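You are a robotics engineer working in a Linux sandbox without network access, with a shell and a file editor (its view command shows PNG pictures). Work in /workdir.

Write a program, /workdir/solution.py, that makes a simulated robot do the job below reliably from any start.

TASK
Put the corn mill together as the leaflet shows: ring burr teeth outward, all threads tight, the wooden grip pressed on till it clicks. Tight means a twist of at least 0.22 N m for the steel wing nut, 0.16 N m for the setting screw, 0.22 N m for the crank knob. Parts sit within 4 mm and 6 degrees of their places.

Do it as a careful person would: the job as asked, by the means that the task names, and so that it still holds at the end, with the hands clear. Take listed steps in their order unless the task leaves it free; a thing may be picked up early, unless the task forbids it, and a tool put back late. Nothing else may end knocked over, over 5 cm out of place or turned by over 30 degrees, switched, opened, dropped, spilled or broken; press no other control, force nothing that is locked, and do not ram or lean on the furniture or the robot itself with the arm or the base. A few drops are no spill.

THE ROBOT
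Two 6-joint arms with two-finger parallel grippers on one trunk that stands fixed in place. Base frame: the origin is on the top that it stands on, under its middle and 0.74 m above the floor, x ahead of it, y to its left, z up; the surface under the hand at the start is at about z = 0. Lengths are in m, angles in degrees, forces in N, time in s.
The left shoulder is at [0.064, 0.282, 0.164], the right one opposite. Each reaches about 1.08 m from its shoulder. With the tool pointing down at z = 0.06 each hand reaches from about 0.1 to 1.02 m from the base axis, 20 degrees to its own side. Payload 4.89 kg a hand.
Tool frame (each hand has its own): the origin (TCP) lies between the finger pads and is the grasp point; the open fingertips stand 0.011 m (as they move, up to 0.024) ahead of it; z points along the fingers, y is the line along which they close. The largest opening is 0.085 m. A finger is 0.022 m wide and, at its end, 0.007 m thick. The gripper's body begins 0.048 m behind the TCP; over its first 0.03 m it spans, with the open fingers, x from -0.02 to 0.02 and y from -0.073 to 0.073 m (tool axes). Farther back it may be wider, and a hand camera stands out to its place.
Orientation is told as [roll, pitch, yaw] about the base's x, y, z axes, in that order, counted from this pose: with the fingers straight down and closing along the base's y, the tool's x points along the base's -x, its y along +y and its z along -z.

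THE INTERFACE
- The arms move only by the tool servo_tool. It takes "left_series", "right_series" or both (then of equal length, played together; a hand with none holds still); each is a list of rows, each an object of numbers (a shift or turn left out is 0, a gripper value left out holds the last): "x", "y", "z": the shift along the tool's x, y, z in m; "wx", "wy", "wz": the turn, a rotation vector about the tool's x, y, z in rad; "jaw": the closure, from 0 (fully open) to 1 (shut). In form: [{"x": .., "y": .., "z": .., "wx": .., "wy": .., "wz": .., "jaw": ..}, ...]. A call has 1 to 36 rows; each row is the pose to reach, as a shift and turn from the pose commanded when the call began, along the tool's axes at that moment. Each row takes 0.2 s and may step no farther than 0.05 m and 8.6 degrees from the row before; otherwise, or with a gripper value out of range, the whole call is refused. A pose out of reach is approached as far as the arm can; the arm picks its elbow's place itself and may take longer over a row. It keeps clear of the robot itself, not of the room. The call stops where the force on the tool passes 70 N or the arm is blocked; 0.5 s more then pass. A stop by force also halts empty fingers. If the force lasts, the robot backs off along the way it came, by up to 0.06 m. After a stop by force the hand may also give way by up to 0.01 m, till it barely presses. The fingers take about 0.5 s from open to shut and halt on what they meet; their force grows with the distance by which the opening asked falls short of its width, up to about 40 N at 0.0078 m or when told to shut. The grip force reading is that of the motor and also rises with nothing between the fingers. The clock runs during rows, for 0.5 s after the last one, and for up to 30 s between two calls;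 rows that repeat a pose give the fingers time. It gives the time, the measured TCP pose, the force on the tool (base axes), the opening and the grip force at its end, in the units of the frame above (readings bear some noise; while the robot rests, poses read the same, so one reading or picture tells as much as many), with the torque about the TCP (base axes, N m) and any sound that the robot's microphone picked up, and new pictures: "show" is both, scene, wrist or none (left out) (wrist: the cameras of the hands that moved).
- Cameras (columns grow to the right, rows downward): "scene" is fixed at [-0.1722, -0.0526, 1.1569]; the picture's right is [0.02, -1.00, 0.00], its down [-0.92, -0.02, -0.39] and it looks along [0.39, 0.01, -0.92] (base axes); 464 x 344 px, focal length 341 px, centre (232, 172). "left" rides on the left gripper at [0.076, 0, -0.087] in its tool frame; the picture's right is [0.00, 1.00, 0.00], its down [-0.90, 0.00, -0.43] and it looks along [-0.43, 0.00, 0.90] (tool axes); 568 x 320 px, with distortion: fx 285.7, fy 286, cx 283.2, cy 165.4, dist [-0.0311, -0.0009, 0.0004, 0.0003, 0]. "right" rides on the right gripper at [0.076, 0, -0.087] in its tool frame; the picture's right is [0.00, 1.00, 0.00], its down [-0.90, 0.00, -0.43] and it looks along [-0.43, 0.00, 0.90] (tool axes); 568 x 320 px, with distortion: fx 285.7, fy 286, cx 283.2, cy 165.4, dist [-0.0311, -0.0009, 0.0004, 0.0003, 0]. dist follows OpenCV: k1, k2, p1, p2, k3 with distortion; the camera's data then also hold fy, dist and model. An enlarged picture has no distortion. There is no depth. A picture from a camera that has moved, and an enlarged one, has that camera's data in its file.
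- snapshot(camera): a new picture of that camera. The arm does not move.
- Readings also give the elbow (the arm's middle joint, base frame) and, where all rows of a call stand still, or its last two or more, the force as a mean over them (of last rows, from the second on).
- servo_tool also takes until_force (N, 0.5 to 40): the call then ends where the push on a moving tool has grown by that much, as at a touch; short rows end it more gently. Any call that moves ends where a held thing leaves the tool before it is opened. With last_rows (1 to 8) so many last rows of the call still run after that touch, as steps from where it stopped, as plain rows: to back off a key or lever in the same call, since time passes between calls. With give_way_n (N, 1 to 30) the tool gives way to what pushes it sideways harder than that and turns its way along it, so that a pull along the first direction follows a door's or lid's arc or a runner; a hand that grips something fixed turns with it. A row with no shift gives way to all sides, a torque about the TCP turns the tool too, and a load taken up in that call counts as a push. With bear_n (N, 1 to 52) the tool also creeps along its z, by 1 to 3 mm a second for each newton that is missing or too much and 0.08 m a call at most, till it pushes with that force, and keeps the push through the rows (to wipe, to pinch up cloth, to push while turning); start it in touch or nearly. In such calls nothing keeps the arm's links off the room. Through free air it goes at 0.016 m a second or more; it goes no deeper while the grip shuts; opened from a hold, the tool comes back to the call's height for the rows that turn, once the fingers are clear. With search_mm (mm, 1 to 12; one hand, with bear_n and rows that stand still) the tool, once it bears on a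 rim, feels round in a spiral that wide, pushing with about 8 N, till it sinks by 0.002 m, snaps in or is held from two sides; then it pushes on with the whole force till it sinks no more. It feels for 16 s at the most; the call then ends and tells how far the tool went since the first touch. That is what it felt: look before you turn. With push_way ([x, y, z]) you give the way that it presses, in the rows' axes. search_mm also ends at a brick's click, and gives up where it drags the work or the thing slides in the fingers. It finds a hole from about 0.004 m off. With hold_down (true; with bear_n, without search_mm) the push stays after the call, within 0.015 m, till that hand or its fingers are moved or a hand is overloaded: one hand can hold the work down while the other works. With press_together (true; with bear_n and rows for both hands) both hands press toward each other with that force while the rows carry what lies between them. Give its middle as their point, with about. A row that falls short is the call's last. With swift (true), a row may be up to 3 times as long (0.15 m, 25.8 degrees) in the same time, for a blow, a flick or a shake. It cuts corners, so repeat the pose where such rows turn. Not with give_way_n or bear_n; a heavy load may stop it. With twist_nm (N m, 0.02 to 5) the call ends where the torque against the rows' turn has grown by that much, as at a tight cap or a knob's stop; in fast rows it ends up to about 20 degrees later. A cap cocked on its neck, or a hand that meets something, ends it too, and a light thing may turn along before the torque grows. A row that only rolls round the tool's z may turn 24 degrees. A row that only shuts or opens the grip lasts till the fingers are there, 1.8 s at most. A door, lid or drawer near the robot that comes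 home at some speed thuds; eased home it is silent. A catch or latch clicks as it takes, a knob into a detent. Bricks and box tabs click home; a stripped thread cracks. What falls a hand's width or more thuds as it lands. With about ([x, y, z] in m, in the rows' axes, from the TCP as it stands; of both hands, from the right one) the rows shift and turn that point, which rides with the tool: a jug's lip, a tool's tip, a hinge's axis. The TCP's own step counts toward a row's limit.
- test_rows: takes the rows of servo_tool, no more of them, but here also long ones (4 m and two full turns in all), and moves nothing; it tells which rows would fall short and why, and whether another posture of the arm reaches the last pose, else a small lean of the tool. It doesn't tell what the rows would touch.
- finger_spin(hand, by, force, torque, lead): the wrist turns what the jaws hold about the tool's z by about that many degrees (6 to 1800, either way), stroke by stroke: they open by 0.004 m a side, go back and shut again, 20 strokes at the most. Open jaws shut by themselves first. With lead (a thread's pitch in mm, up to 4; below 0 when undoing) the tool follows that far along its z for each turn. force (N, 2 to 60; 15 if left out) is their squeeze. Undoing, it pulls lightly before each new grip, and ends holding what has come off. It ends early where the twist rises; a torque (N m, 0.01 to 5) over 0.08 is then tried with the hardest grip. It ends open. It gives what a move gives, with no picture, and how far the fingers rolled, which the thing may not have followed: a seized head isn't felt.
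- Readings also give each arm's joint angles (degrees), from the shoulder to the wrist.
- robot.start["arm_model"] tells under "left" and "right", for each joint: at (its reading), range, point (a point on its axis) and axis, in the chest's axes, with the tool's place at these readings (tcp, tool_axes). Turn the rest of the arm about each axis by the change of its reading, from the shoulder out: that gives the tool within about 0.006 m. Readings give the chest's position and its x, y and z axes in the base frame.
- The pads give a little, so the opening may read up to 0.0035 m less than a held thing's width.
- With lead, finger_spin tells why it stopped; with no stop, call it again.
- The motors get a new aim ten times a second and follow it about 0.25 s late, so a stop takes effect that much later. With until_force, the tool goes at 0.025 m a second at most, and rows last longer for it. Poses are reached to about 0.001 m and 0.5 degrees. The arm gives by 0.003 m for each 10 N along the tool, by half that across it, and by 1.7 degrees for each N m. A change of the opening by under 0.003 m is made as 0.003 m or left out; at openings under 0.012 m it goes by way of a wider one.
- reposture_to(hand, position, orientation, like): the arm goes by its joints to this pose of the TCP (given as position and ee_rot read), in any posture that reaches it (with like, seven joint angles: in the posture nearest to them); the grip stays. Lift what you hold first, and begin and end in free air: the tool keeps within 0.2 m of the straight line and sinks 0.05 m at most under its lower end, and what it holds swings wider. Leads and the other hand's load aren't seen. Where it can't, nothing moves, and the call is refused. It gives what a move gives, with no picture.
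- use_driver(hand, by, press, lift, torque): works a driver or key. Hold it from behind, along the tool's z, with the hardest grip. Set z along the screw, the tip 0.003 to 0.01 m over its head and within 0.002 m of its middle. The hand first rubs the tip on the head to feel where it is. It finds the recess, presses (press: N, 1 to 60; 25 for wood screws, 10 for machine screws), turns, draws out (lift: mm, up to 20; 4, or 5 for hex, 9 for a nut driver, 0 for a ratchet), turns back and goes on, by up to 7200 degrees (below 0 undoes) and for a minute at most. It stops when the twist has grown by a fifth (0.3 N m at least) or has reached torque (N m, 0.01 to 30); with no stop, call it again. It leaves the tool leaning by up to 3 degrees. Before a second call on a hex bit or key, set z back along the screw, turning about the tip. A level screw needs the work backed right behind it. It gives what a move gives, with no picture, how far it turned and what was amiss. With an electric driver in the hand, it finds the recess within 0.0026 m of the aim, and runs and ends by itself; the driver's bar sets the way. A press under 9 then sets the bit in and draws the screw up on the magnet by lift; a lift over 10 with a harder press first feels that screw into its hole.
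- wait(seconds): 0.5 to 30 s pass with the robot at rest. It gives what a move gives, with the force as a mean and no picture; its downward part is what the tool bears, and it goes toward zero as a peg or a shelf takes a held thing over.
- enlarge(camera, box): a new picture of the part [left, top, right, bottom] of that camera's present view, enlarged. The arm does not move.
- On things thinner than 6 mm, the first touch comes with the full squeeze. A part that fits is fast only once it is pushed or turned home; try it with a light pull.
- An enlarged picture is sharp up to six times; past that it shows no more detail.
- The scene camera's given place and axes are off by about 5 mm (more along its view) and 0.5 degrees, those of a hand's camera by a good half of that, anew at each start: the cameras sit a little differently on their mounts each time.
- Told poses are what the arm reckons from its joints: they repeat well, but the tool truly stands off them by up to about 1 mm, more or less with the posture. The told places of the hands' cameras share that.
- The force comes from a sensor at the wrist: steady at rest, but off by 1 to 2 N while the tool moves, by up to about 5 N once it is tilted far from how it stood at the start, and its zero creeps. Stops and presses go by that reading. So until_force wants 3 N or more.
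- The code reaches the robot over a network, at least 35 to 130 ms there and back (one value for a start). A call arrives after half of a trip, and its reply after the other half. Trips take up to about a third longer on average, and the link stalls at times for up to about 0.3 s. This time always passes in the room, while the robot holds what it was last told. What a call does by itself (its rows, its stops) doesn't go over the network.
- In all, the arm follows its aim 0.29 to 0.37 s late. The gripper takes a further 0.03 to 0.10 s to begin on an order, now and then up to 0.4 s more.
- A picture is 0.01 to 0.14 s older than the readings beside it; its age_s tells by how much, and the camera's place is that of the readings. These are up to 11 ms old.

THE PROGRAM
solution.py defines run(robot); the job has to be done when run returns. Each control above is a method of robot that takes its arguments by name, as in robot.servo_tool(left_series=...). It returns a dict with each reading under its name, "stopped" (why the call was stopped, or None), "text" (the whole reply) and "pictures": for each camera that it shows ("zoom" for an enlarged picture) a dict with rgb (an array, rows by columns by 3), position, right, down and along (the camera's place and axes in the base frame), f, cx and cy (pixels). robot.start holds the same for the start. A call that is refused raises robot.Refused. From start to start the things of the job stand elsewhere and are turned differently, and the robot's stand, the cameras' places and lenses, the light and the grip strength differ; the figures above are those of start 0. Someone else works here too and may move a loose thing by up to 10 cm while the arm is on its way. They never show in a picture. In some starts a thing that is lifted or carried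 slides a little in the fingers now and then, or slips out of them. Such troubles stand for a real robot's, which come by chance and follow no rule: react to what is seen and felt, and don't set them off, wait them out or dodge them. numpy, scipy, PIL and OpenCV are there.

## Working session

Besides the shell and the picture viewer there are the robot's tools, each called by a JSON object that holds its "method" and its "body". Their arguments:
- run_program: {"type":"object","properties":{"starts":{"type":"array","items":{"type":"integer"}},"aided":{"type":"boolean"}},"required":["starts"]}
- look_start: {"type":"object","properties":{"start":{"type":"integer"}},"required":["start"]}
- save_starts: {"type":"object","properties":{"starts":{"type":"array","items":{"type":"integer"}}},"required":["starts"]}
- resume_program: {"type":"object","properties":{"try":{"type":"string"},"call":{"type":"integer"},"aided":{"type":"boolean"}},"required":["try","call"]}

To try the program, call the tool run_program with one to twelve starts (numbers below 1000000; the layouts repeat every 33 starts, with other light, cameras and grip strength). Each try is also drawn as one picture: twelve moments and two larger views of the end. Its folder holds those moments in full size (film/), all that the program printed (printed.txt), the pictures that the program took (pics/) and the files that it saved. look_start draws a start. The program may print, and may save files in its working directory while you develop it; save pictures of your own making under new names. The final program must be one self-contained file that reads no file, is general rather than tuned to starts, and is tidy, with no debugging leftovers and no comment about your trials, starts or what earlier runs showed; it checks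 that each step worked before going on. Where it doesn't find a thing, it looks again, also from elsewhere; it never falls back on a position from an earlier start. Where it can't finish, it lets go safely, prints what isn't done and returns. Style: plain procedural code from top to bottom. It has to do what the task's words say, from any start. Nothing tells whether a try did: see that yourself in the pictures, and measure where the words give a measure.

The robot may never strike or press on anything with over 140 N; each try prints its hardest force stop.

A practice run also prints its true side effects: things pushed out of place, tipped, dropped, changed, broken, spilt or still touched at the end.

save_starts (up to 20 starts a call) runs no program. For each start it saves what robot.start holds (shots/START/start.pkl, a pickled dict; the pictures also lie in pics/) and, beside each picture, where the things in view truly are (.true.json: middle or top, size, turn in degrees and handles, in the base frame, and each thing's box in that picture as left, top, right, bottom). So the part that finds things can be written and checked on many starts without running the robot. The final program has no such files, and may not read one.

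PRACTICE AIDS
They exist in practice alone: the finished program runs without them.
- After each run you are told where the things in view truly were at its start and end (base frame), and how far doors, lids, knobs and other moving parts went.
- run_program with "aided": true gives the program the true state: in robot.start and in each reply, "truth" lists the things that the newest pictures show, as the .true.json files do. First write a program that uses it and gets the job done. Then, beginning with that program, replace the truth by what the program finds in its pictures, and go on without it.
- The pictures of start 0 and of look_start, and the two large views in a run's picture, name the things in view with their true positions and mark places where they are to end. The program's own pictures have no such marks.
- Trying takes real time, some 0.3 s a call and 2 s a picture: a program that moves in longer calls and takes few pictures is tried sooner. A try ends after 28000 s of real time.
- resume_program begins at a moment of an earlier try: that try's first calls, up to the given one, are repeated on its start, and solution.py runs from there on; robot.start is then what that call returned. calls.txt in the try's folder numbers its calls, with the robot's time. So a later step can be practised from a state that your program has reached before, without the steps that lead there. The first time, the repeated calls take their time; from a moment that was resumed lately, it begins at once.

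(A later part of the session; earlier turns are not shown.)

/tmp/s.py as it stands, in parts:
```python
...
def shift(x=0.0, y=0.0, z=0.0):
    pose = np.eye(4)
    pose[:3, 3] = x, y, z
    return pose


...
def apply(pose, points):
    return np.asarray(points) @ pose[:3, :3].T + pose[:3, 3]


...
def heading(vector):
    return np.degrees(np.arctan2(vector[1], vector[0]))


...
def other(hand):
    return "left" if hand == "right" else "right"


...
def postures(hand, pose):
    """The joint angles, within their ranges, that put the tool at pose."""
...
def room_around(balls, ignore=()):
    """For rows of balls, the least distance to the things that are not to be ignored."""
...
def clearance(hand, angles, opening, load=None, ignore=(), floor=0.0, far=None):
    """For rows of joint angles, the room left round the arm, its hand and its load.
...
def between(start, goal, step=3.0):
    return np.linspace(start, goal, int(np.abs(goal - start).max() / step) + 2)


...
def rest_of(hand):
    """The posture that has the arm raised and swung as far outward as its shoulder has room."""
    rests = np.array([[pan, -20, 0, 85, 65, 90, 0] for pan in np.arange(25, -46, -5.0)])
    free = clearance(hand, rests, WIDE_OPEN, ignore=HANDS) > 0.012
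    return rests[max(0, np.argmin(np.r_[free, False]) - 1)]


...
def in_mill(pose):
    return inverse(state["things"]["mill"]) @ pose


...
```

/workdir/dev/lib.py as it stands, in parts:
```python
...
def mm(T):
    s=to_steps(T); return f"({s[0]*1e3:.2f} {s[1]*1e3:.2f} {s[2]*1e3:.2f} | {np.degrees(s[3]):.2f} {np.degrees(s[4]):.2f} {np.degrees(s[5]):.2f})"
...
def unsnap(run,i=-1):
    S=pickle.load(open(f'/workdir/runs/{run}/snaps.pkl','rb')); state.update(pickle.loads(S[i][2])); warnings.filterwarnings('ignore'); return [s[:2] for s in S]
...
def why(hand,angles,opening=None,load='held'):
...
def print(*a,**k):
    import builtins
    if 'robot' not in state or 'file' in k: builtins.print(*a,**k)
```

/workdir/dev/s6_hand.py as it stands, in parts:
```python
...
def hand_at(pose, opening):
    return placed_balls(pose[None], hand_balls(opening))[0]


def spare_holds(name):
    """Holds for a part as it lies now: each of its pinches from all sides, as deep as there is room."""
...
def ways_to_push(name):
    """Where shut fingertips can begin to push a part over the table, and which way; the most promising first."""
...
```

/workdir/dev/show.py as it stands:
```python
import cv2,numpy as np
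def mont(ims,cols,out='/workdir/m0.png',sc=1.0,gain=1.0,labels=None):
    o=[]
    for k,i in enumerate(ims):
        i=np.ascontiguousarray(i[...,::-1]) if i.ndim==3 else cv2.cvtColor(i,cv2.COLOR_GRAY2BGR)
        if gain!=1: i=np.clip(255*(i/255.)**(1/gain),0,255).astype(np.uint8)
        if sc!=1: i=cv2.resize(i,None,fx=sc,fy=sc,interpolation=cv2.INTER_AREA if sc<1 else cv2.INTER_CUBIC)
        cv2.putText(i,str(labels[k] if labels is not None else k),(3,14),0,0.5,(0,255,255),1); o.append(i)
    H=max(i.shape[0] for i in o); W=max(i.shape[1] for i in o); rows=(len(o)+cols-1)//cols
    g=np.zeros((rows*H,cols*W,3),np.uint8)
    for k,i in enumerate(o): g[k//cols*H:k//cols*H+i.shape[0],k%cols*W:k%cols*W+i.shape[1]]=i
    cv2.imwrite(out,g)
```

```bash
cd /workdir && cat runs/038_start45/log.txt | cut -c1-170 | head -32; echo; awk -F'[][ ]' '$2>=535 && $2<=575' runs/038_start43/log.txt | cut -c1-200; sed -n 555,568p runs/038_start43/calls.txt | cut -c1-200
```

```text
[4 7s] note hopper 0.86 [ 0.1218  0.1547 -0.0013] 1.0
[9 16s] note mill 0.54 [ 0.3519 -0.0649  0.1343] 0.01
[9 16s] note leaflet 0.75 [ 0.6164 -0.2063  0.    ] 1.0
[24 50s] note leaflet 0.85 [ 0.6159 -0.2015  0.    ] 1.0
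[34 72s] note leaflet 0.85 [ 0.6159 -0.2015  0.    ] 1.0
[34 72s] note hopper 0.61 [0.1211 0.1583 0.    ] 1.0
[34 72s] note yoke 0.85 [ 0.3817 -0.1079  0.    ] 1.0
[34 72s] note crank 0.68 [ 0.3787  0.1241 -0.0001] 1.0
[34 72s] note block 0.81 [ 0.3584 -0.4409  0.0003] 1.0
[34 72s] note grip 0.8 [0.261  0.3972 0.0145] -0.0
[34 72s] note hub 0.85 [ 0.2191 -0.3685 -0.0002] 1.0
[34 72s] note ring 0.81 [ 0.2308 -0.2179  0.0002] 1.0
[34 72s] note auger 0.46 [ 0.403  -0.2401  0.0205] -0.01
[34 72s] note screw 0.47 [ 0.4397 -0.4161  0.0085] 0.0
[34 72s] note knob 0.63 [ 0.4604  0.2748 -0.    ] 1.0
[34 72s] note nut 1 0.45 [ 0.2477  0.0412 -0.0001] 1.0
[34 72s] note nut 2 0.41 [ 0.2003 -0.0212 -0.    ] 1.0
[34 72s] found lea 0 hop 1 yok 1 cra 1 blo 2 gri 0 hub 1 ring MISSING aug 1 scr 2 kno 3 nut 1 nut 1 wall 140 cpu 21 MB 321 robot 72
[36 90s] candidate ring 0.84 [ 0.2313 -0.218   0.0048]
[44 106s] made out ring 0.67 [ 0.2324 -0.2185  0.0003] up 0 93 alt None
[44 106s] teeth [[26.8, 20.4, 8.6], [0.0, 0.0, 0.0]]
[44 106s]    truth ring [0.232, -0.218, 0.005] 88.0 0
[44 106s] TROUBLE neither hand can get at the yoke wall 186 cpu 43 MB 321 robot 106
[44 106s] TROUBLE neither hand can get at the yoke wall 209 cpu 64 MB 321 robot 106
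[44 106s] TROUBLE neither hand can get at the yoke wall 232 cpu 85 MB 321 robot 106
[44 106s] TROUBLE neither hand can get at the yoke wall 257 cpu 106 MB 321 robot 106
[44 106s] TROUBLE neither hand can get at the yoke wall 282 cpu 128 MB 321 robot 106
[44 106s] TROUBLE neither hand can get at the yoke wall 307 cpu 150 MB 321 robot 106
[44 106s] TROUBLE neither hand can get at the yoke wall 334 cpu 172 MB 321 robot 106
[44 106s] TROUBLE neither hand can get at the yoke wall 360 cpu 194 MB 321 robot 106
[44 106s] TROUBLE neither hand can get at the yoke wall 385 cpu 216 MB 321 robot 106
[44 106s] TROUBLE neither hand can get at the yoke wall 410 cpu 238 MB 321 robot 106

[535 1125s] stroke 0.0164 [-2.  -6.3  2.2] [-0.28  0.02 -0.08]
[538 1134s] stroke 0.0164 [-5.9 -2.2 12.2] [0.04 0.03 0.09]
[541 1144s] stroke 0.0164 [-1.8 -6.1  4. ] [-0.38  0.02 -0.06]
[544 1153s] stroke 0.0164 [-1.9 -7.6  5.5] [-0.23  0.   -0.14]
[547 1162s] stroke 0.0164 [-2.4 -5.9  5.3] [-0.34  0.02 -0.08]
[550 1172s] stroke 0.016 [-2.6 -6.5  3.7] [-0.26  0.01 -0.07]
[553 1181s] stroke 0.0152 [-3.9 -8.4  2.2] [-0.26 -0.11 -0.01]
[560 1192s]     twists [-0.   -0.12 -0.03] [  4.  -49.9  19.1]
[560 1192s] twist -76 -0.03 0.0136
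[561 1192s]   call 561 servo_tool {} ['stopped in row 1 (right hand): the force on the tool passed its limit at 89 N (the readings are from after the stop); the commanded pose is now the measured one'
[563 1194s]   call 563 wait {'seconds': 0.5} ['stopped (right hand): the force on the tool passed its limit at 115 N (the readings are from after the stop); the commanded pose is now the measured one'
[564 1196s]     twists [1.07 1.   1.02] [-4.   2.8  2.7]
[564 1196s] twist -73 1.05 0.0068
[567 1202s]   anchor left (0.04 -0.65 -0.27 | -0.00 -0.06 0.04) 0.85
[568 1202s]   anchor right (0.50 -0.08 -0.64 | 0.01 -0.12 -0.07) 0.76
[568 1202s] see screw (-1.70 0.53 69.53 | 0.75 0.15 90.03) 0.81
[568 1202s]    truth screw [-1.1  0.4 66. ] -3.0 90
[568 1202s] sits screw (-0.84 0.01 0.60 | 0.75 0.16 90.17) 0.7
[568 1202s] DONE screw wall 1170 cpu 68 MB 328 robot 1202
[568 1202s] aside knob left up [ 0. -0.  1.] to [0. 0. 1.] 429
[572 1218s] close knob (-0.93 0.04 -0.02 | -0.16 -0.22 -2.64) 0.58 [   0.4    6.8    0.   123.   102.2   77.4 -157.3]
555 1187.0 s servo_tool
556 1188.2 s servo_tool
557 1189.1 s servo_tool
558 1190.2 s wait
559 1191.2 s wait
560 1192.3 s wait
561 1193.1 s servo_tool
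562 1194.2 s wait
563 1194.8 s wait
564 1195.9 s wait
565 1199.0 s servo_tool
566 1201.5 s servo_tool
567 1201.6 s enlarge
568 1201.7 s enlarge
```

View /workdir/runs/038_start45/film.png

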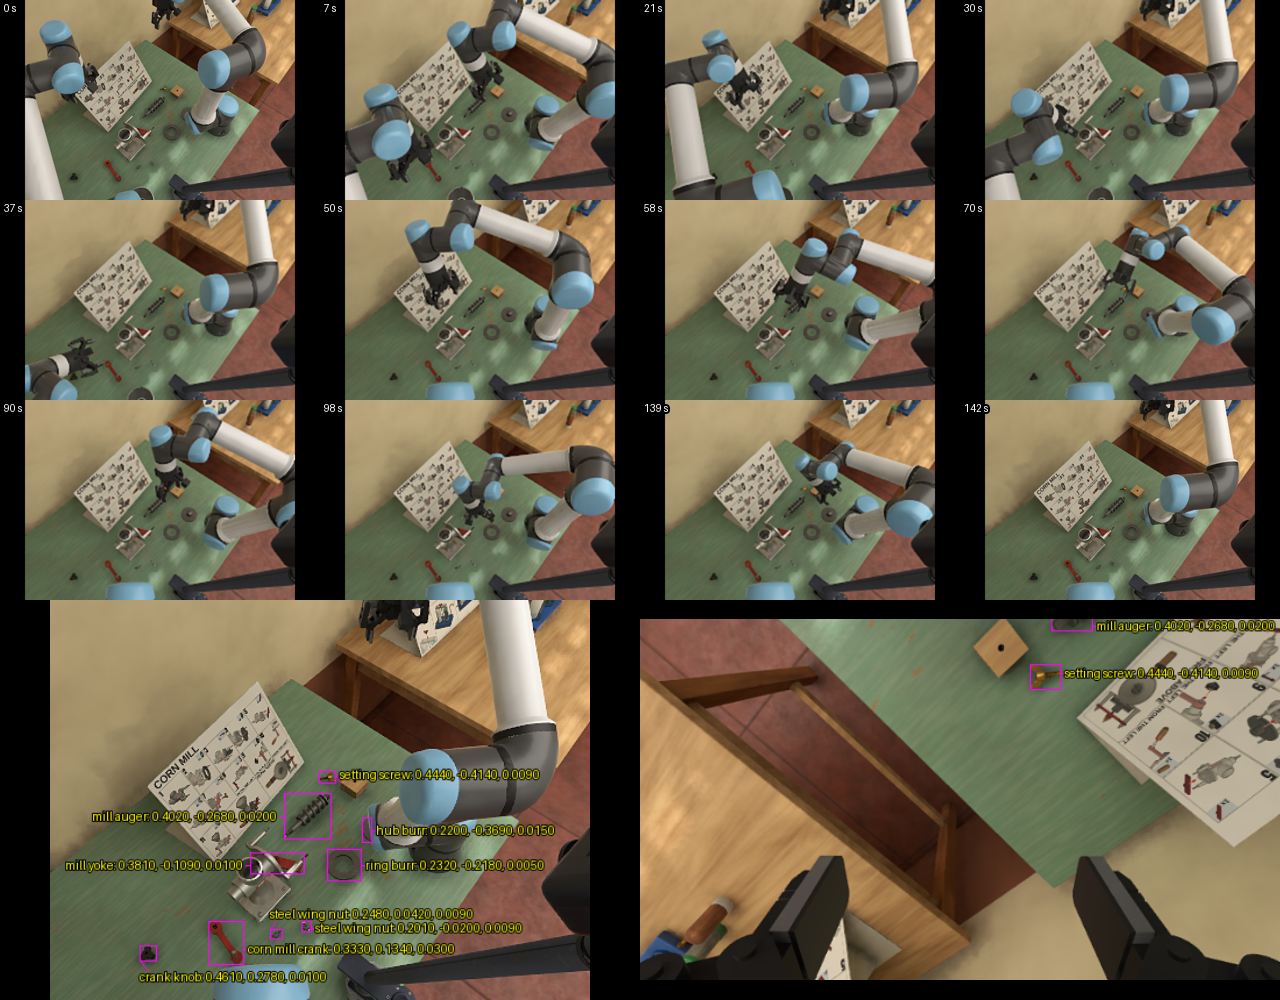

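```bash
cd /workdir/dev && python - <<'E'
from lib import *
from collections import Counter
unsnap('038_start45',0)
print(mm(in_mill(state['things']['yoke'])), apply(in_mill(state['things']['yoke']),[(0,.074,0),(0,-.074,0)]))
for n in ('auger','ring','leaflet'): print(n,mm(in_mill(state['things'][n])))
H=spare_holds('yoke'); print(len(H))
at=state['things']['yoke']
c=Counter(); best=[]
for hold in H:
    pose=at@hold['pose']; b=hand_at(pose,hold['opening'])
    r=room_around(b[None],['yoke'])[0]
    if r<1.5e-3: c['hand']+=1; continue
    for h in HANDS:
        state['readings'][other(h)+'_joint angles']=rest_of(other(h))
        P=list(product(postures(h,pose),postures(h,pose@shift(z=-.06))))
        if not P: c[h,'reach']+=1
        for a,ab in P:
            if np.abs(a-ab).max()<30:
                r1=clearance(h,between(a,ab,5),hold['opening'],None,['yoke'],-.02).min(); r2=clearance(h,ab,WIDE_OPEN)[0]
                best.append((round(min(r1,r2)*1e3,1),round(r1*1e3,1),round(r2*1e3,1),h,pose[:3,2].round(2).tolist(),hold['width'],why(h,ab,WIDE_OPEN,None)))
print(c)
for b in sorted(best)[-6:]: print(b)
W=ways_to_push('yoke'); print(len(W),set(round(heading(w)) for _,w in W))
best=[]
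for tool,way in W:
    above, end = tool @ shift(z=-0.05), shift(*PUSH * way) @ tool
    for h in HANDS:
        state['readings'][other(h)+'_joint angles']=rest_of(other(h)) if 0 else state['readings'][other(h)+'_joint angles']
        for path in product(*[postures(h, pose) for pose in (above, tool, end)]):
            if np.ptp(path,axis=0).max()<30:
                r=clearance(h,path,0,None,['yoke',*HANDS],-.02); best.append((round(r.min()*1e3,1),h,round(heading(way)),tool[:3,2].round(2).tolist(),why(h,path[r.argmin()],0,None)))
for b in sorted(best)[-6:]: print(b)
E
```

```text
(-134.71 -31.84 46.37 | 19.35 88.76 19.59) [[-0.1348  0.0353  0.0774]
 [-0.1346 -0.099   0.0153]]
auger (-114.02 -57.12 177.81 | -1.77 -0.64 -8.79)
ring (-134.27 114.01 161.35 | -67.88 69.98 -68.08)
leaflet (-134.52 -268.76 132.89 | -64.87 72.67 -64.44)
160
Counter({'hand': 160})
612 {-30, -60, -90, -120, -150, -45, -75, -105, -135}
(np.float64(1.9), 'left', -150, [-0.0, 0.64, -0.77], 'floor 2 mill 2 yoke 3')
(np.float64(1.9), 'left', -150, [0.0, 0.64, -0.77], 'floor 2 mill 2 yoke 3')
(np.float64(1.9), 'right', -150, [-0.0, 0.64, -0.77], 'floor 1 mill 2 yoke 3')
(np.float64(1.9), 'right', -150, [-0.0, 0.64, -0.77], 'floor 1 mill 2 yoke 3')
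(np.float64(1.9), 'right', -150, [0.0, 0.64, -0.77], 'floor 1 mill 2 yoke 3')
(np.float64(1.9), 'right', -150, [0.0, 0.64, -0.77], 'floor 1 mill 2 yoke 3')
```

```bash
cd /workdir && awk -F'[][ ]' '$2>=505 && $2<=535' runs/038_start43/log.txt | cut -c1-160; ls runs/038_start43 runs/038_start43/film; for d in runs/038_start*; do echo "== $d"; grep -E "turning|twist " $d/log.txt | sed 's/^\[[^]]*\] //' | tr '\n' ';' | sed 's/turning/\n/g; s/twist //g'; echo; done
```

```text
[507 1048s]   anchor left (0.83 -0.44 -1.00 | -0.01 -0.19 -0.00) 0.75
[508 1048s]   anchor right (1.00 -0.62 -0.29 | 0.04 -0.11 -0.03) 0.69
[508 1048s] see screw (-1.88 0.51 77.54 | 0.15 -0.25 -91.14) 0.73
[508 1048s]    truth screw [-1.1  0.  73. ] -3.0 90
[508 1048s] turning screw 2 0
[518 1073s]     twists [-0.02 -0.01 -0.02] [-1.  -1.8  2.3]
[520 1078s] stroke 0.0168 [-1.3 -2.4  3.8] [-0.29  0.01 -0.13]
[523 1087s] stroke 0.0168 [-2.7 -4.2  3.8] [-0.12  0.01 -0.11]
[526 1097s] stroke 0.0168 [-0.8 -2.4  3.4] [-0.14 -0.01 -0.1 ]
[529 1106s] stroke 0.0164 [-1.9 -7.   4.3] [-0.3   0.02 -0.09]
[532 1115s] stroke 0.0164 [-1.9 -7.3  2.1] [-0.3   0.02 -0.17]
[535 1125s] stroke 0.0164 [-2.  -6.3  2.2] [-0.28  0.02 -0.08]
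runs/038_start43:
calls.txt
film
film.png
log.txt
pics
printed.txt
snaps.pkl
solution.py
views2.pkl

runs/038_start43/film:
00_0s.png
01_48s.png
02_117s.png
03_194s.png
04_310s.png
05_478s.png
06_661s.png
07_858s.png
08_1060s.png
09_1312s.png
10_1616s.png
11_1977s.png
== runs/038_start33

 nut 1 0 0;-51 -0.02 0.0135;-48 -0.03 0.0135;-45 -0.02 0.0132;-38 -0.05 0.0135;-35 -0.06 0.0132;-32 0.01 0.0132;-26 -0.06 0.0132;-23 0.08 0.0132;-20 0.39 0.0135;
 nut 2 0 0;-43 -0.13 0.0135;-40 -0.06 0.0132;-37 0.18 0.0132;-34 0.33 0.0135;
 screw 0 0;-69 0.13 0.0139;-66 0.2 0.0139;-63 0.31 0.0145;
 knob 0 0;-26 0.1 0.0327;-23 0.32 0.0327;-20 0.25 0.0327;-17 0.32 0.0327;-14 0.31 0.0327;-11 0.34 0.0327;
== runs/038_start34

 nut 1 0 0;-52 -0.05 0.0135;-49 -0.08 0.0133;-46 -0.08 0.0133;-39 -0.06 0.0135;-36 -0.06 0.0133;-33 0.05 0.0127;-28 -0.09 0.0133;-25 -0.03 0.0133;-22 0.25 0.0127;-19 0.47 0.0135;
 nut 2 0 0;-44 -0.07 0.0135;-41 -0.05 0.0133;-38 0.17 0.0133;-35 0.33 0.0133;
 screw 0 0;-68 0.17 0.014;-65 0.45 0.014;
 knob 0 0;16 0.1 0.032;19 0.17 0.032;22 0.18 0.032;25 0.27 0.032;28 0.15 0.032;31 0.22 0.032;34 0.11 0.032;43 0.07 0.032;46 0.34 0.032;
== runs/038_start35

 nut 1 3 0;-56 -0.09 0.0133;-53 -0.06 0.0133;-50 0.02 0.0128;-45 -0.08 0.0133;-42 0.07 0.0128;-39 0.36 0.0133;
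 nut 2 2 0;-41 -0.04 0.0133;-38 0.08 0.0133;-35 0.25 0.0133;-32 0.39 0.0133;
 screw 0 0;-68 0.13 0.0145;-65 0.19 0.0145;-62 0.62 0.0145;
 knob 0 0;22 0.09 0.0325;25 0.18 0.0325;28 0.18 0.0325;31 0.23 0.0325;34 0.26 0.0325;37 0.34 0.0325;
== runs/038_start37

 nut 1 0 0;-53 -0.07 0.0137;-50 -0.04 0.0131;-47 0.13 0.0131;-41 -0.09 0.0137;-38 -0.03 0.0131;-35 0.19 0.0131;-32 0.42 0.0141;
 nut 2 0 0;-43 -0.05 0.0137;-40 -0.05 0.0131;-37 0.09 0.0131;-31 -0.08 0.0137;-28 -0.09 0.0137;-25 0.01 0.0131;-21 0.04 0.0131;-18 0.3 0.0137;-15 0.5 0.0141;
 screw 1 0;-80 0.12 0.0152;-77 0.28 0.0152;
 knob 0 0;-36 0.13 0.0329;-33 0.29 0.0333;-30 0.32 0.0333;-27 0.28 0.0336;-24 0.33 0.0336;-21 0.35 0.034;
== runs/038_start39

 nut 1 0 0;-52 -0.09 0.0136;-49 -0.09 0.0132;-46 0.06 0.0132;-41 -0.1 0.0132;-38 0.18 0.0132;-35 0.42 0.0136;
 nut 2 0 50;19 -0.06 0.0136;22 -0.1 0.0132;25 -0.03 0.0132;30 -0.07 0.0132;33 0.01 0.0132;36 0.4 0.0132;
 screw 0 0;-75 0.12 0.0144;-72 0.13 0.0144;-69 0.17 0.0148;-66 0.2 0.0148;-63 0.32 0.0148;
 knob 0 0;20 0.14 0.0324;23 0.27 0.0324;26 0.22 0.0324;29 0.15 0.0324;32 0.23 0.0328;35 0.2 0.0328;38 0.34 0.0328;
== runs/038_start42

 nut 1 0 0;-42 -0.1 0.0135;-39 -0.02 0.0132;-36 0.2 0.0132;-33 0.45 0.0135;
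 nut 2 0 0;-43 -0.05 0.0135;-40 -0.05 0.0132;-37 0.01 0.0132;-33 -0.08 0.0132;-30 0.21 0.0132;-27 0.48 0.0135;
 screw 0 0;-65 0.13 0.0152;-62 0.23 0.0152;-59 0.74 0.0155;
 knob 0 0;-38 0.11 0.0323;-35 0.04 0.0323;-32 0.08 0.0323;-24 0.03 0.0327;-21 0.09 0.0327;-18 0.29 0.0327;-15 0.26 0.0327;-12 0.17 0.0327;-9 0.11 0.0327;7 0.16 0.0327;10 0.33 0.0333;13 0.29 0.0333;16 0.39 0.0337;
== runs/038_start43

 nut 1 1 0;-43 -0.16 0.0136;-40 -0.15 0.0132;-37 0.04 0.0132;-32 -0.18 0.0132;-29 -0.02 0.0132;-26 0.2 0.0128;-23 0.47 0.0132;
 nut 2 0 0;-46 -0.13 0.0136;-43 -0.17 0.0132;-40 0.13 0.0132;-36 -0.15 0.0136;-33 -0.14 0.0132;-30 0.05 0.0128;-26 -0.1 0.0132;-23 0.06 0.0128;-20 0.39 0.0132;
 screw 2 0;-76 -0.03 0.0136;-73 1.05 0.0068;
 knob 0 0;-40 0.04 0.0324;-37 0.09 0.0324;-34 0.13 0.0324;-26 0.1 0.0324;-23 0.09 0.0324;-20 0.17 0.0324;-17 0.07 0.0328;-13 0.16 0.0328;-10 0.14 0.0328;-7 0.16 0.0328;-4 0.23 0.0328;-1 0.35 0.0328;
== runs/038_start45

== runs/038_start47

 nut 1 0 0;-30 -0.07 0.0136;-27 -0.01 0.0132;-24 0.13 0.0132;-20 -0.06 0.0136;-17 -0.05 0.0132;-14 0.09 0.0132;-10 -0.06 0.0132;-7 0.08 0.0128;-4 0.31 0.0132;-1 0.61 0.0136;
 nut 2 0 0;-42 -0.05 0.0136;-39 -0.05 0.0132;-36 0.11 0.0132;-26 -0.04 0.0136;-23 -0.05 0.0136;-20 -0.06 0.0132;-13 -0.08 0.0132;-10 0.06 0.0132;-7 0.36 0.0132;
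 screw 0 0;-68 0.16 0.0141;-65 0.3 0.0141;
 knob 0 0;25 0.07 0.0323;28 0.2 0.0323;31 0.15 0.0323;34 0.24 0.0323;37 0.3 0.0323;40 0.32 0.0323;43 0.33 0.0323;46 0.3 0.0323;49 0.3 0.0323;52 0.26 0.0323;55 0.35 0.0323;
== runs/038_start48

 nut 1 0 0;-53 -0.09 0.0137;-50 -0.07 0.0133;-47 0.18 0.0133;-44 0.32 0.0133;-41 0.38 0.0133;
 nut 2 0 0;-41 -0.11 0.0133;-38 -0.06 0.0133;-35 0.22 0.0127;-32 0.33 0.0133;-29 0.42 0.0133;
 screw 0 0;-75 0.1 0.0144;-72 0.17 0.0144;-69 0.16 0.0148;-66 0.24 0.0148;-63 0.27 0.0148;
 knob 9 -50;-52 0.14 0.0328;-49 0.16 0.0328;-46 0.18 0.0328;-43 0.25 0.0328;-40 0.3 0.0328;-37 0.29 0.0331;-34 0.34 0.0331;
== runs/038_start49

 nut 1 3 0;-53 -0.07 0.0136;-50 -0.04 0.0133;-47 -0.05 0.0133;-40 -0.07 0.0133;-37 0.02 0.0128;-34 0.3 0.0133;-31 0.47 0.0136;
 nut 2 2 0;-43 -0.07 0.0133;-40 0.03 0.0128;-37 0.25 0.0128;-34 0.35 0.0133;
 screw 0 0;-68 0.15 0.0136;-65 0.14 0.0136;-62 0.56 0.0136;
 knob 6 -50;-16 0.16 0.0328;-13 0.27 0.0328;-10 0.29 0.0328;-7 0.33 0.0328;-4 0.38 0.0332;
== runs/038_start52

 nut 1 0 0;-56 -0.08 0.0136;-53 -0.02 0.0133;-50 0.11 0.0133;-41 -0.04 0.0136;-38 -0.09 0.0136;-35 -0.02 0.0133;-28 -0.12 0.0133;-25 -0.05 0.0133;-22 0.3 0.0133;-19 0.53 0.0133;
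 nut 2 0 0;-44 -0.04 0.0136;-41 -0.16 0.0133;-38 0.01 0.0133;-32 -0.04 0.0136;-29 -0.07 0.0133;-26 0.06 0.0133;-21 -0.06 0.0133;-18 -0.04 0.0133;-15 0.05 0.0128;-11 -0.06 0.0133;-8 0.05 0.0133;-5 0.18 0.0133;-2 0.67 0.0133;
 screw 0 0;-76 0.2 0.0148;-73 0.17 0.0148;-70 0.22 0.0148;-67 0.21 0.0148;-64 0.26 0.0148;
 knob 0 0;-34 0.06 0.0328;-31 0.08 0.0328;-28 0.21 0.0328;-25 0.31 0.0328;-22 0.3 0.0328;-19 0.32 0.0328;-16 0.38 0.0328;
```

```bash
cd /workdir && for s in 34 42 47; do echo == $s; sed -n '/DONE crank/,/DONE knob/p' runs/038_start$s/log.txt | sed -n '/boss/,$p' | grep -vE "anchor|stroke|twist " | cut -c1-110; grep -E "see crank|lower" runs/038_start$s/log.txt | cut -c1-100; done
```

```text
== 34
[695 1467s] boss 0.0296 [0.5 0.3 0.3]
[695 1467s] turning knob 0 0
[702 1477s]     twists [-0.05 -0.04 -0.04] [ 2.5  2.8 -0.9]
[762 1670s]     twists [0.08 0.04 0.06] [ 4.1  5.3 -3. ]
[766 1675s]     twists [0.18 0.14 0.08] [ 7.   6.  -2.3]
[770 1679s]     twists [0.29 0.07 0.04] [ 6.8  6.3 -3.1]
[774 1683s]     twists [0.27 0.28 0.13] [ 6.5  6.8 -1.1]
[778 1687s]     twists [0.15 0.1  0.06] [ 5.9  7.6 -3. ]
[782 1691s]     twists [0.26 0.19 0.07] [ 7.7  3.7 -1.7]
[786 1695s]     twists [0.06 0.12 0.01] [ 7.3  6.6 -1.3]
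[791 1701s]     twists [0.05 0.03 0.01] [ 7.4  7.  -0.9]
[795 1705s]     twists [0.41 0.22 0.26] [10.   6.7 -2.4]
[804 1724s] see knob (-0.66 0.11 -137.23 | -80.47 -160.00 -1.20) 0.65
[804 1724s]    truth knob [  -2.4   -2.6 -149. ] 2.0 90
[804 1724s] sits knob (1.10 -0.02 -1.69 | 1.18 0.91 -131.86) 1.2
[804 1724s] DONE knob wall 1890 cpu 89 MB 320 robot 1724
[648 1379s] lower -5.282193505321206 [np.float64(5.282193505321206)]
[652 1384s] see crank (-1.47 0.30 -124.14 | 179.74 -8.04 0.39) 0.85
[809 1732s] see crank (-2.12 0.24 -123.12 | 178.38 21.66 0.33) 0.74
[832 1782s] see crank (-2.11 -0.20 -125.02 | 177.45 20.19 3.63) 0.82
[838 1787s] see crank (-1.95 -0.21 -124.94 | 177.55 20.19 3.69) 0.81
[839 1794s] lower 13.002245363664358 [np.float64(-13.002245363664358)]
== 42
[617 1333s] boss 0.03 [-0.9 -1.  -0.7]
[617 1333s] turning knob 0 0
[624 1344s]     twists [0.02 0.03 0.02] [ 0.5 -0.4 -0.2]
[684 1540s]     twists [0.09 0.13 0.16] [ 0.   3.9 -0.1]
[688 1544s]     twists [0.06 0.06 0.06] [-0.3  2.4  3.9]
[692 1548s]     twists [0.12 0.06 0.12] [-0.5  4.1 -0.1]
[697 1553s]     twists [0.1  0.01 0.05] [ 1.2  2.4 -0.3]
[701 1557s]     twists [0.07 0.13 0.14] [ 0.2  4.  -0.9]
[705 1561s]     twists [0.32 0.41 0.19] [ 0.9  3.9 -0.3]
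[709 1566s]     twists [0.41 0.21 0.24] [ 1.8  3.4 -0.4]
[713 1570s]     twists [0.22 0.17 0.17] [0.5 2.6 0.4]
[717 1574s]     twists [0.12 0.12 0.14] [1.3 4.1 0.4]
[722 1579s]     twists [0.21 0.12 0.22] [ 1.   3.4 -0.2]
[726 1583s]     twists [0.42 0.28 0.35] [0.9 3.4 1. ]
[730 1588s]     twists [0.36 0.24 0.31] [2.1 4.6 2.9]
[734 1592s]     twists [0.5  0.45 0.28] [2.6 3.6 0.2]
[742 1607s] see knob (-0.74 0.06 -137.44 | -141.89 -109.70 -1.22) 0.65
[742 1607s]    truth knob [   0.2    3.3 -148.3] -173.0 90
[742 1607s] sits knob (-0.10 0.11 -1.72 | 0.70 0.84 -75.24) 1.0
[742 1607s] DONE knob wall 1852 cpu 80 MB 323 robot 1607
[572 1238s] lower 0.09219278610463566 [np.float64(-0.09219278610463566)]
[576 1242s] see crank (-1.04 0.49 -124.39 | -179.58 0.57 0.38) 0.85
[747 1616s] see crank (-2.15 0.52 -123.75 | -177.17 -30.85 -0.33) 0.78
[790 1711s] see crank (-0.66 0.38 -123.75 | 176.60 29.81 0.34) 0.77
[796 1716s] see crank (-1.69 0.38 -124.70 | 177.01 30.40 4.30) 0.77
[802 1721s] see crank (-1.69 0.42 -124.74 | 176.69 30.27 4.54) 0.73
[803 1727s] lower 19.47013737087743 [np.float64(-19.47013737087743)]
== 47
[728 1500s] boss 0.0299 [-0.3  0.6  0.6]
[728 1500s] turning knob 0 0
[735 1511s]     twists [-0.   -0.    0.01] [-6.2  3.8 -0.6]
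[795 1707s]     twists [0.08 0.07 0.07] [-5.4  8.6 -1.5]
[799 1711s]     twists [0.26 0.23 0.12] [-5.5  8.5 -1.8]
[803 1715s]     twists [0.21 0.1  0.14] [-5.5  8.  -2. ]
[807 1719s]     twists [0.25 0.2  0.27] [-4.6  8.5 -1.4]
[811 1724s]     twists [0.35 0.37 0.18] [-4.2  7.7 -1.4]
[815 1728s]     twists [0.36 0.32 0.29] [-3.   5.9 -1.6]
[819 1732s]     twists [0.41 0.33 0.25] [-1.8  5.8 -2.2]
[823 1736s]     twists [0.31 0.32 0.27] [-2.1  6.3 -1.4]
[827 1740s]     twists [0.34 0.3  0.26] [-1.8  6.9 -1.2]
[831 1745s]     twists [0.29 0.34 0.15] [-2.3  5.9 -1.5]
[835 1749s]     twists [0.39 0.37 0.28] [-2.4  6.3 -1.3]
[844 1769s] see knob (0.33 0.84 -137.45 | -69.23 -165.08 0.16) 0.69
[844 1769s]    truth knob [   2.5    0.8 -147.4] 173.0 90
[844 1769s] sits knob (0.55 -1.56 -1.23 | 1.26 -0.13 -134.32) 1.0
[844 1769s] DONE knob wall 1964 cpu 88 MB 325 robot 1769
[686 1420s] lower 0.41382620494026373 [np.float64(-0.41382620494026373)]
[690 1424s] see crank (0.03 -0.95 -122.20 | 179.37 2.06 1.20) 0.67
[849 1777s] see crank (-1.75 0.44 -123.71 | 176.66 32.81 0.65) 0.69
[874 1834s] see crank (-2.52 1.11 -122.59 | -176.21 -32.13 -2.10) 0.65
[880 1839s] see crank (-2.82 1.20 -122.81 | -176.26 -32.02 -2.05) 0.61
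[881 1846s] lower 20.581733130489003 [np.float64(-20.581733130489003)]
```

```bash
cd /workdir && echo == 37; sed -n '/DONE nut 2/,/DONE screw/p' runs/038_start37/log.txt | grep -vE "anchor|stroke|twist" | cut -c1-150 | head -30; grep -E "screw" runs/038_start37/log.txt | head -8 | cut -c1-150;  echo == 39; awk -F'[][ ]' '$2>=135 && $2<=175' runs/038_start39/log.txt | grep -v anchor | cut -c1-170; echo == 49;  sed -n '/DONE grip/,$p' runs/038_start49/log.txt | cut -c1-150
```

```text
== 37
[459 972s] DONE nut 2 wall 945 cpu 57 MB 360 robot 972
[459 972s] push out screw right [0.26 0.97 0.  ] [-0.45  0.45 -0.77]
[470 1016s] candidate screw 0.5 [ 0.3483 -0.3119  0.0085]
[476 1026s] made out screw 0.63 [ 0.3514 -0.3084  0.0084] up 90 71 alt (0.15, 114)
[476 1026s]    truth screw [0.348, -0.308, 0.008] 76.0 90
[478 1032s] close screw (-0.31 -0.43 0.26 | -0.57 -0.03 -0.05) 0.81 [ -8.4  -4.5   0.  133.1 113.6  86.8   4.4]
[485 1041s]   call 485 servo_tool {} ['stopped in row 3 (right hand): the held thing left the tool; the commanded pose is now the measured one']
[485 1043s] closed screw right 0.0355 0.04 (-0.28 0.44 -1.66 | 0.31 0.03 0.05) [1.7 0.  1.2] tool [-0.24  0.09 -0.97]
[490 1053s] candidate screw 0.55 [ 0.3462 -0.3172  0.0097]
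[496 1063s] made out screw 0.66 [ 0.3484 -0.3128  0.0091] up 106 83 alt (0.17, 106)
[496 1063s]    truth screw [0.345, -0.312, 0.01] 71.0 105
[496 1063s] push out screw right [-0.26  0.97  0.  ] [-0.24  0.24 -0.94]
[504 1097s] candidate screw 0.51 [ 0.3329 -0.2789  0.0087]
[510 1107s] made out screw 0.66 [ 0.3357 -0.2755  0.0083] up 90 71 alt None
[510 1107s]    truth screw [0.332, -0.274, 0.008] 75.0 90
[512 1111s] close screw (-0.08 -0.55 0.06 | -0.66 0.14 -0.07) 0.8 [ -4.2  -5.9   0.  134.5 113.9  85.1   9.7]
[519 1121s]   call 519 servo_tool {} ['stopped in row 3 (right hand): the held thing left the tool; the commanded pose is now the measured one']
[519 1123s] closed screw right 0.0289 0.04 (-0.69 0.02 -3.08 | 0.45 -0.23 0.14) [1.6 0.  2.7] tool [-0.23  0.1  -0.97]
[524 1132s] candidate screw 0.47 [ 0.3288 -0.285   0.0087]
[530 1141s] made out screw 0.66 [ 0.3316 -0.2802  0.0083] up 90 72 alt (0.15, 117)
[530 1141s]    truth screw [0.328, -0.279, 0.008] 71.0 90
[530 1141s] aside screw right up [ 0.32  0.95 -0.  ] to [0.34 0.94 0.  ] 1207
[535 1158s] close screw (0.29 0.51 -0.27 | -0.13 0.16 -0.13) 0.77 [  33.8    8.9    0.   126.1  -33.7 -120.    46.2]
[542 1170s] closed screw right 0.0076 0.007 (-0.20 0.07 -0.13 | 0.12 0.49 -0.26) [ 0.9 -0.2  2.5] tool [ 0.42 -0.33 -0.85]
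[550 1195s] set down screw [ 0.4001 -0.2042  0.0091] 0.0006 [ 1.  -0.3  1.4]
[555 1204s] close screw (-0.35 -0.95 -0.15 | -0.53 -0.86 -0.17) 0.73 [ 11.4  -4.3   0.  137.1 136.   90.9 -78.6]
[562 1215s] closed screw right 0.0391 0.04 (-0.21 -0.10 -0.62 | 0.25 -0.03 -0.43) [ 0.4 -0.2  1. ] tool [ 0.05 -0.   -1.  ]
[569 1232s]    truth screw [ -1.1   0.6 129.8] -3.0 91
[569 1232s] load screw (1.84 -0.41 -0.24 | -0.14 -1.36 -3.75) 0.78 at (-0.85 -1.32 132.90 | -0.92 -1.04 -78.78)
[575 1238s] see yoke (-0.83 -0.37 50.40 | 1.03 -0.06 179.72) 0.85
[34 71s] note screw 0.37 [ 0.354  -0.3416  0.0084] -0.0
[459 972s] push out screw right [0.26 0.97 0.  ] [-0.45  0.45 -0.77]
[470 1016s] candidate screw 0.5 [ 0.3483 -0.3119  0.0085]
[476 1026s] made out screw 0.63 [ 0.3514 -0.3084  0.0084] up 90 71 alt (0.15, 114)
[476 1026s]    truth screw [0.348, -0.308, 0.008] 76.0 90
[478 1032s] close screw (-0.31 -0.43 0.26 | -0.57 -0.03 -0.05) 0.81 [ -8.4  -4.5   0.  133.1 113.6  86.8   4.4]
[485 1043s] closed screw right 0.0355 0.04 (-0.28 0.44 -1.66 | 0.31 0.03 0.05) [1.7 0.  1.2] tool [-0.24  0.09 -0.97]
[490 1053s] candidate screw 0.55 [ 0.3462 -0.3172  0.0097]
== 39
[136 308s] closed hub right 0.03 0.03 (-0.10 0.25 -0.10 | 0.29 -0.10 -0.02) [ 0.7 -2.   1.1] tool [-0.19 -0.32 -0.93]
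[143 325s]    truth hub [ -1.6  -0.2 114.9] 0.0 90
[143 325s] load hub (-0.08 -0.38 -0.77 | -0.36 -0.11 0.00) 0.92 at (-1.90 -0.48 99.72 | -0.09 0.13 -89.48)
[144 325s] socket (0.00 0.40 0.01 | -0.00 0.00 40.00) 0.88
[151 336s]    truth hub [-1.5  0.7 51.9] 178.0 90
[151 336s] load hub (0.50 0.02 0.38 | 0.09 -0.16 -0.00) 0.9 at (-1.04 0.44 37.18 | 0.25 -0.16 0.69)
[152 340s] push (0.07 -0.41 -0.47 | -0.20 -0.21 0.08) [-5.  -0.3 -0.8]
[154 342s]   call 154 servo_tool {'until_force': 10} ["right hand out of reach, approached as far as the arm can: row 3 (row 3: the arm would meet the robot's body; short
[154 343s] TROUBLE the right hand has met something wall 376 cpu 35 MB 324 robot 343
[156 345s]   call 156 servo_tool {'until_force': 20} ["right hand out of reach, approached as far as the arm can: row 1 (row 1: the arm would meet the robot's body; short
[161 355s] see hub (-1.57 -0.50 10.44 | 0.10 -0.09 0.90) 0.85
[161 355s]    truth hub [-1.5 -0.3 24.9] -177.0 90
[163 355s] see hub (-1.60 -0.51 10.46 | 0.08 -0.03 0.90) 0.88
[163 355s]    truth hub [-1.5 -0.3 24.9] -177.0 90
[163 355s] sits hub (-0.88 -0.51 -0.10 | 0.08 -0.03 0.08) 0.1
[163 355s] DONE hub wall 389 cpu 38 MB 324 robot 355
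[167 368s] close yoke (0.68 -0.80 0.08 | -0.03 -0.01 0.01) 0.9 [ 16.6  13.    0.  117.2 130.8  89.6  95.9]
[174 380s] closed yoke right 0.028 0.028 (-0.12 -0.64 0.05 | 0.08 0.08 0.18) [-0.4 -0.2  0.2] tool [ 0.  0. -1.]
== 49
[822 1877s] DONE grip wall 2063 cpu 102 MB 322 robot 1877
[829 1898s] close hopper (-1.50 1.27 -0.25 | 0.20 0.63 0.00) 0.93 [ -13.9   -5.2    0.   122.8  117.7   89.9 -134.2]
[836 1910s] closed hopper left 0.0027 0.0038 (-0.39 -0.24 0.14 | -0.20 0.12 -0.00) [-0.7  1.2  1.2] tool [ 0.   -0.01 -1.  ]
[842 1925s]   anchor left (-0.01 0.51 -1.08 | -0.01 0.02 0.03) 0.84
[843 1925s]   anchor right (0.12 -0.62 -0.58 | -0.02 -0.05 -0.03) 0.94
[843 1925s]    truth hopper [131.   -1.3 -59.6] -95.0 3
[843 1925s] load hopper (3.28 2.78 -3.25 | 2.56 -2.18 0.02) 0.83 at (85.98 -1.65 -60.39 | -45.62 77.84 -47.11)
[848 1932s]   anchor left (0.23 0.66 -1.19 | -0.02 0.02 0.05) 0.82
[849 1932s]   anchor right (-0.27 -0.44 -0.92 | -0.05 -0.04 -0.04) 0.9
[849 1932s]    truth hopper [ 96.    0.8 -60. ] -95.0 2
[849 1932s] load hopper (0.45 -3.32 -2.08 | -3.93 1.44 -0.01) 0.44 at (56.50 -1.38 -54.43 | -49.20 84.54 -45.01)
[854 1938s]   anchor left (0.06 0.73 -1.26 | -0.03 -0.00 0.06) 0.88
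[855 1938s]   anchor right (-0.24 -0.45 -0.92 | -0.05 -0.04 -0.04) 0.91
[855 1938s]    truth hopper [ 96.    1.8 -60.1] -95.0 8
[855 1938s] load hopper (1.77 1.32 -1.21 | 1.10 -1.44 0.02) 0.38 at (56.23 -0.84 -58.75 | -46.23 78.98 -46.84)
[855 1938s] TROUBLE the hopper is not seen in the fingers wall 2119 cpu 106 MB 322 robot 1938
[860 1955s] set down hopper [ 0.5399  0.2596 -0.0006] -0.0007 [-0.9  0.1  0.8]
[866 1967s] candidate hopper 0.87 [0.5415 0.2576 0.0451]
[873 1981s] made out hopper 0.8 [0.5417 0.2577 0.0003] up 0 -120 alt None
[873 1981s]    truth hopper [0.543, 0.258, 0.045] 9.0 0
[875 1986s] close hopper (-1.14 -0.54 -0.07 | -0.38 0.35 -0.00) 0.93 [  2.7  13.3   0.  102.9 115.8  89.6 -87.3]
[882 1997s] closed hopper left 0.0032 0.0038 (-0.21 -0.24 -0.30 | 0.04 0.28 0.16) [0.  1.5 0.7] tool [-0.01 -0.01 -1.  ]
[888 2012s]   anchor left (-0.15 0.63 -0.80 | 0.03 -0.01 -0.01) 0.65
[889 2012s]   anchor right (-0.28 -0.60 -0.60 | -0.00 -0.08 -0.00) 0.84
[889 2012s]    truth hopper [120.   -9.2 -58.7] 33.0 11
[889 2012s] load hopper (1.81 -1.25 -9.79 | -0.06 -0.68 -0.00) 0.35 at (79.93 -2.37 -55.35 | -57.93 75.21 -57.71)
[889 2012s] TROUBLE the hopper is not seen in the fingers wall 2179 cpu 110 MB 322 robot 2012
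[893 2029s] set down hopper [0.5408 0.2587 0.0061] 0.006 [-0.1  0.6 -1.1]
[898 2038s] candidate hopper 0.87 [0.539 0.258 0.045]
[905 2052s] made out hopper 0.8 [0.5392 0.258  0.0002] up 0 -125 alt None
[905 2052s]    truth hopper [0.54, 0.259, 0.045] 151.0 0
[907 2057s] close hopper (-1.05 -0.68 0.09 | -0.41 0.37 -0.00) 0.93 [  3.   13.1   0.  103.2 115.9  90.  -87.1]
[914 2068s] closed hopper left 0.0044 0.0038 (-0.34 0.31 0.29 | 0.07 0.03 -0.24) [0.  1.4 0.3] tool [-0.01 -0.01 -1.  ]
[920 2083s]   anchor left (0.22 0.66 -0.75 | 0.03 -0.01 -0.00) 0.82
[921 2083s]   anchor right (-0.06 -0.48 -0.46 | 0.00 -0.09 0.00) 0.9
[921 2083s]    truth hopper [131.   -4.  -56.3] 173.0 4
[921 2083s] load hopper (5.04 -1.02 -2.43 | -0.24 -3.34 -0.00) 0.87 at (86.10 -6.28 -55.93 | -59.49 72.95 -55.79)
[926 2091s]   anchor left (0.25 0.52 -1.04 | 0.02 -0.02 -0.00) 0.86
[927 2091s]   anchor right (-0.15 -0.51 -0.46 | -0.00 -0.11 0.01) 0.87
[927 2091s]    truth hopper [102.   -0.  -57.9] 173.0 0
[927 2091s] load hopper (0.15 -0.07 0.04 | -0.02 -0.12 0.00) 0.87 at (56.96 -0.29 -56.78 | -58.02 75.69 -58.07)
[928 2095s] push (0.43 -0.77 0.26 | 0.03 -0.08 -74.83) [ 0.6  0.7 -2.1]
[931 2100s]   anchor left (0.25 0.38 -0.76 | 0.02 -0.03 0.01) 0.85
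[932 2100s]   anchor right (-0.22 -0.46 -0.54 | -0.01 -0.12 0.03) 0.83
[932 2100s] see hopper (34.41 -0.27 -56.67 | -57.92 75.94 -58.08) 0.91
[932 2100s]    truth hopper [ 79.   -0.9 -57.9] 173.0 0
[932 2100s] sits hopper (0.07 -0.27 0.41 | 0.10 0.15 -74.83) 0.2
[932 2100s] DONE hopper wall 2255 cpu 117 MB 322 robot 2100
```

```bash
cd /workdir && for s in 33 34 35 37 39 42 47 48 52; do echo == $s; python - <<E
import re
L=open('runs/038_start$s/log.txt').read().split('\n'); cur=[];name=None
for l in L:
    if 'turning' in l: name=l.split('turning')[1]; cur=[]
    if 'twists' in l: cur.append(re.findall(r'twists (\[[^]]*\])',l)[0])
    if 'DONE' in l and name: print(name,cur[0],'...',*cur[-3:]); name=None
E
done | sed 's/  */ /g'
```

```text
== 33
 nut 1 0 0 [0.09 0.09 0.08] ... [0.03 0.03 0. ] [0.14 0.19 0.14] [0.43 0.56 0.43]
 nut 2 0 0 [0.1 0.1 0.11] ... [-0.02 0.08 0.04] [0.27 0.28 0.3 ] [0.41 0.43 0.48]
 screw 0 0 [0.08 0.08 0.08] ... [0.23 0.21 0.2 ] [0.28 0.29 0.28] [0.42 0.38 0.39]
 knob 0 0 [-0.05 -0.06 -0.06] ... [0.33 0.28 0.17] [0.32 0.26 0.17] [0.33 0.24 0.27]
== 34
 nut 1 0 0 [0.06 0.05 0.06] ... [ 0.07 0.05 -0.05] [0.22 0.37 0.33] [0.66 0.48 0.43]
 nut 2 0 0 [0.05 0.06 0.06] ... [-0.02 0.02 0.02] [0.15 0.25 0.31] [0.33 0.5 0.35]
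 screw 0 0 [0.04 0.05 0.04] ... [0.04 0.05 0.04] [0.24 0.23 0.17] [0.47 0.51 0.49]
 knob 0 0 [-0.05 -0.04 -0.04] ... [0.06 0.12 0.01] [0.05 0.03 0.01] [0.41 0.22 0.26]
== 35
 nut 1 3 0 [0.04 0.05 0.05] ... [-0.03 -0.01 -0.05] [0.1 0.1 0.15] [0.43 0.39 0.39]
 nut 2 2 0 [0.06 0.06 0.06] ... [0.14 0.15 0.13] [0.37 0.29 0.28] [0.47 0.41 0.46]
 screw 0 0 [0.07 0.07 0.07] ... [0.21 0.21 0.19] [0.28 0.25 0.24] [0.71 0.67 0.68]
 knob 0 0 [0.1 0.11 0.11] ... [0.47 0.26 0.3 ] [0.44 0.37 0.32] [0.46 0.48 0.41]
== 37
 nut 1 0 0 [-0.04 -0.04 -0.04] ... [-0.05 -0.09 -0.05] [0.17 0.16 0.15] [0.41 0.4 0.36]
 nut 2 0 0 [-0.06 -0.06 -0.05] ... [-0.04 0.01 -0.02] [0.25 0.17 0.29] [0.46 0.45 0.43]
 screw 1 0 [-0.05 -0.04 -0.05] ... [-0.05 -0.04 -0.05] [0.07 0.06 0.07] [0.25 0.22 0.21]
 knob 0 0 [-0.08 -0.08 -0.08] ... [0.29 0.17 0.12] [0.36 0.16 0.21] [0.35 0.25 0.2 ]
== 39
 nut 1 0 0 [0.09 0.08 0.09] ... [-0.02 -0.01 -0.02] [0.11 0.33 0.35] [0.47 0.52 0.54]
 nut 2 0 50 [0.07 0.08 0.08] ... [ 0. -0.04 0.07] [ 0.11 -0.01 0.17] [0.51 0.47 0.46]
 screw 0 0 [0.06 0.06 0.06] ... [0.24 0.22 0.22] [0.28 0.25 0.25] [0.39 0.34 0.4 ]
 knob 0 0 [0.13 0.13 0.12] ... [0.38 0.32 0.35] [0.35 0.32 0.29] [0.53 0.45 0.42]
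== 42
 nut 1 0 0 [0.05 0.06 0.05] ... [0.03 0.04 0.03] [0.34 0.24 0.19] [0.57 0.47 0.46]
 nut 2 0 0 [0.06 0.04 0.06] ... [ 0.02 -0.01 -0.09] [0.22 0.32 0.24] [0.61 0.57 0.41]
 screw 0 0 [0.04 0.04 0.05] ... [0.18 0.18 0.17] [0.33 0.25 0.22] [0.8 0.78 0.77]
 knob 0 0 [0.02 0.03 0.02] ... [0.42 0.28 0.35] [0.36 0.24 0.31] [0.5 0.45 0.28]
== 47
 nut 1 0 0 [-0.19 -0.19 -0.19] ... [-0.1 -0.07 -0.16] [0.19 0.11 0.06] [0.5 0.35 0.42]
 nut 2 0 0 [-0.17 -0.17 -0.17] ... [-0.19 -0.3 -0.26] [-0.07 -0.11 -0.15] [0.13 0.27 0.16]
 screw 0 0 [-0.19 -0.19 -0.19] ... [-0.19 -0.19 -0.19] [-0.01 -0.03 -0.04] [0.16 0.09 0.09]
 knob 0 0 [-0. -0. 0.01] ... [0.34 0.3 0.26] [0.29 0.34 0.15] [0.39 0.37 0.28]
== 48
 nut 1 0 0 [0.1 0.09 0.1 ] ... [0.22 0.28 0.34] [0.43 0.48 0.34] [0.55 0.49 0.4 ]
 nut 2 0 0 [0.08 0.08 0.08] ... [0.26 0.34 0.31] [0.49 0.34 0.39] [0.59 0.42 0.48]
 screw 0 0 [0.07 0.07 0.07] ... [0.24 0.23 0.22] [0.33 0.31 0.29] [0.37 0.32 0.34]
 knob 9 -50 [0.07 0.07 0.07] ... [0.39 0.39 0.33] [0.45 0.33 0.32] [0.49 0.39 0.35]
== 52
 nut 1 0 0 [-0.01 -0.01 0. ] ... [-0.04 -0.1 -0.03] [0.22 0.26 0.41] [0.5 0.44 0.65]
 nut 2 0 0 [0.02 0.03 0.02] ... [0.07 0.07 0.08] [0.25 0.14 0.22] [0.74 0.7 0.66]
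 screw 0 0 [0.02 0.02 0.02] ... [0.24 0.24 0.23] [0.26 0.21 0.2 ] [0.3 0.24 0.3 ]
 knob 0 0 [-0.05 -0.05 -0.05] ... [0.34 0.16 0.26] [0.31 0.19 0.32] [0.4 0.4 0.21]
```

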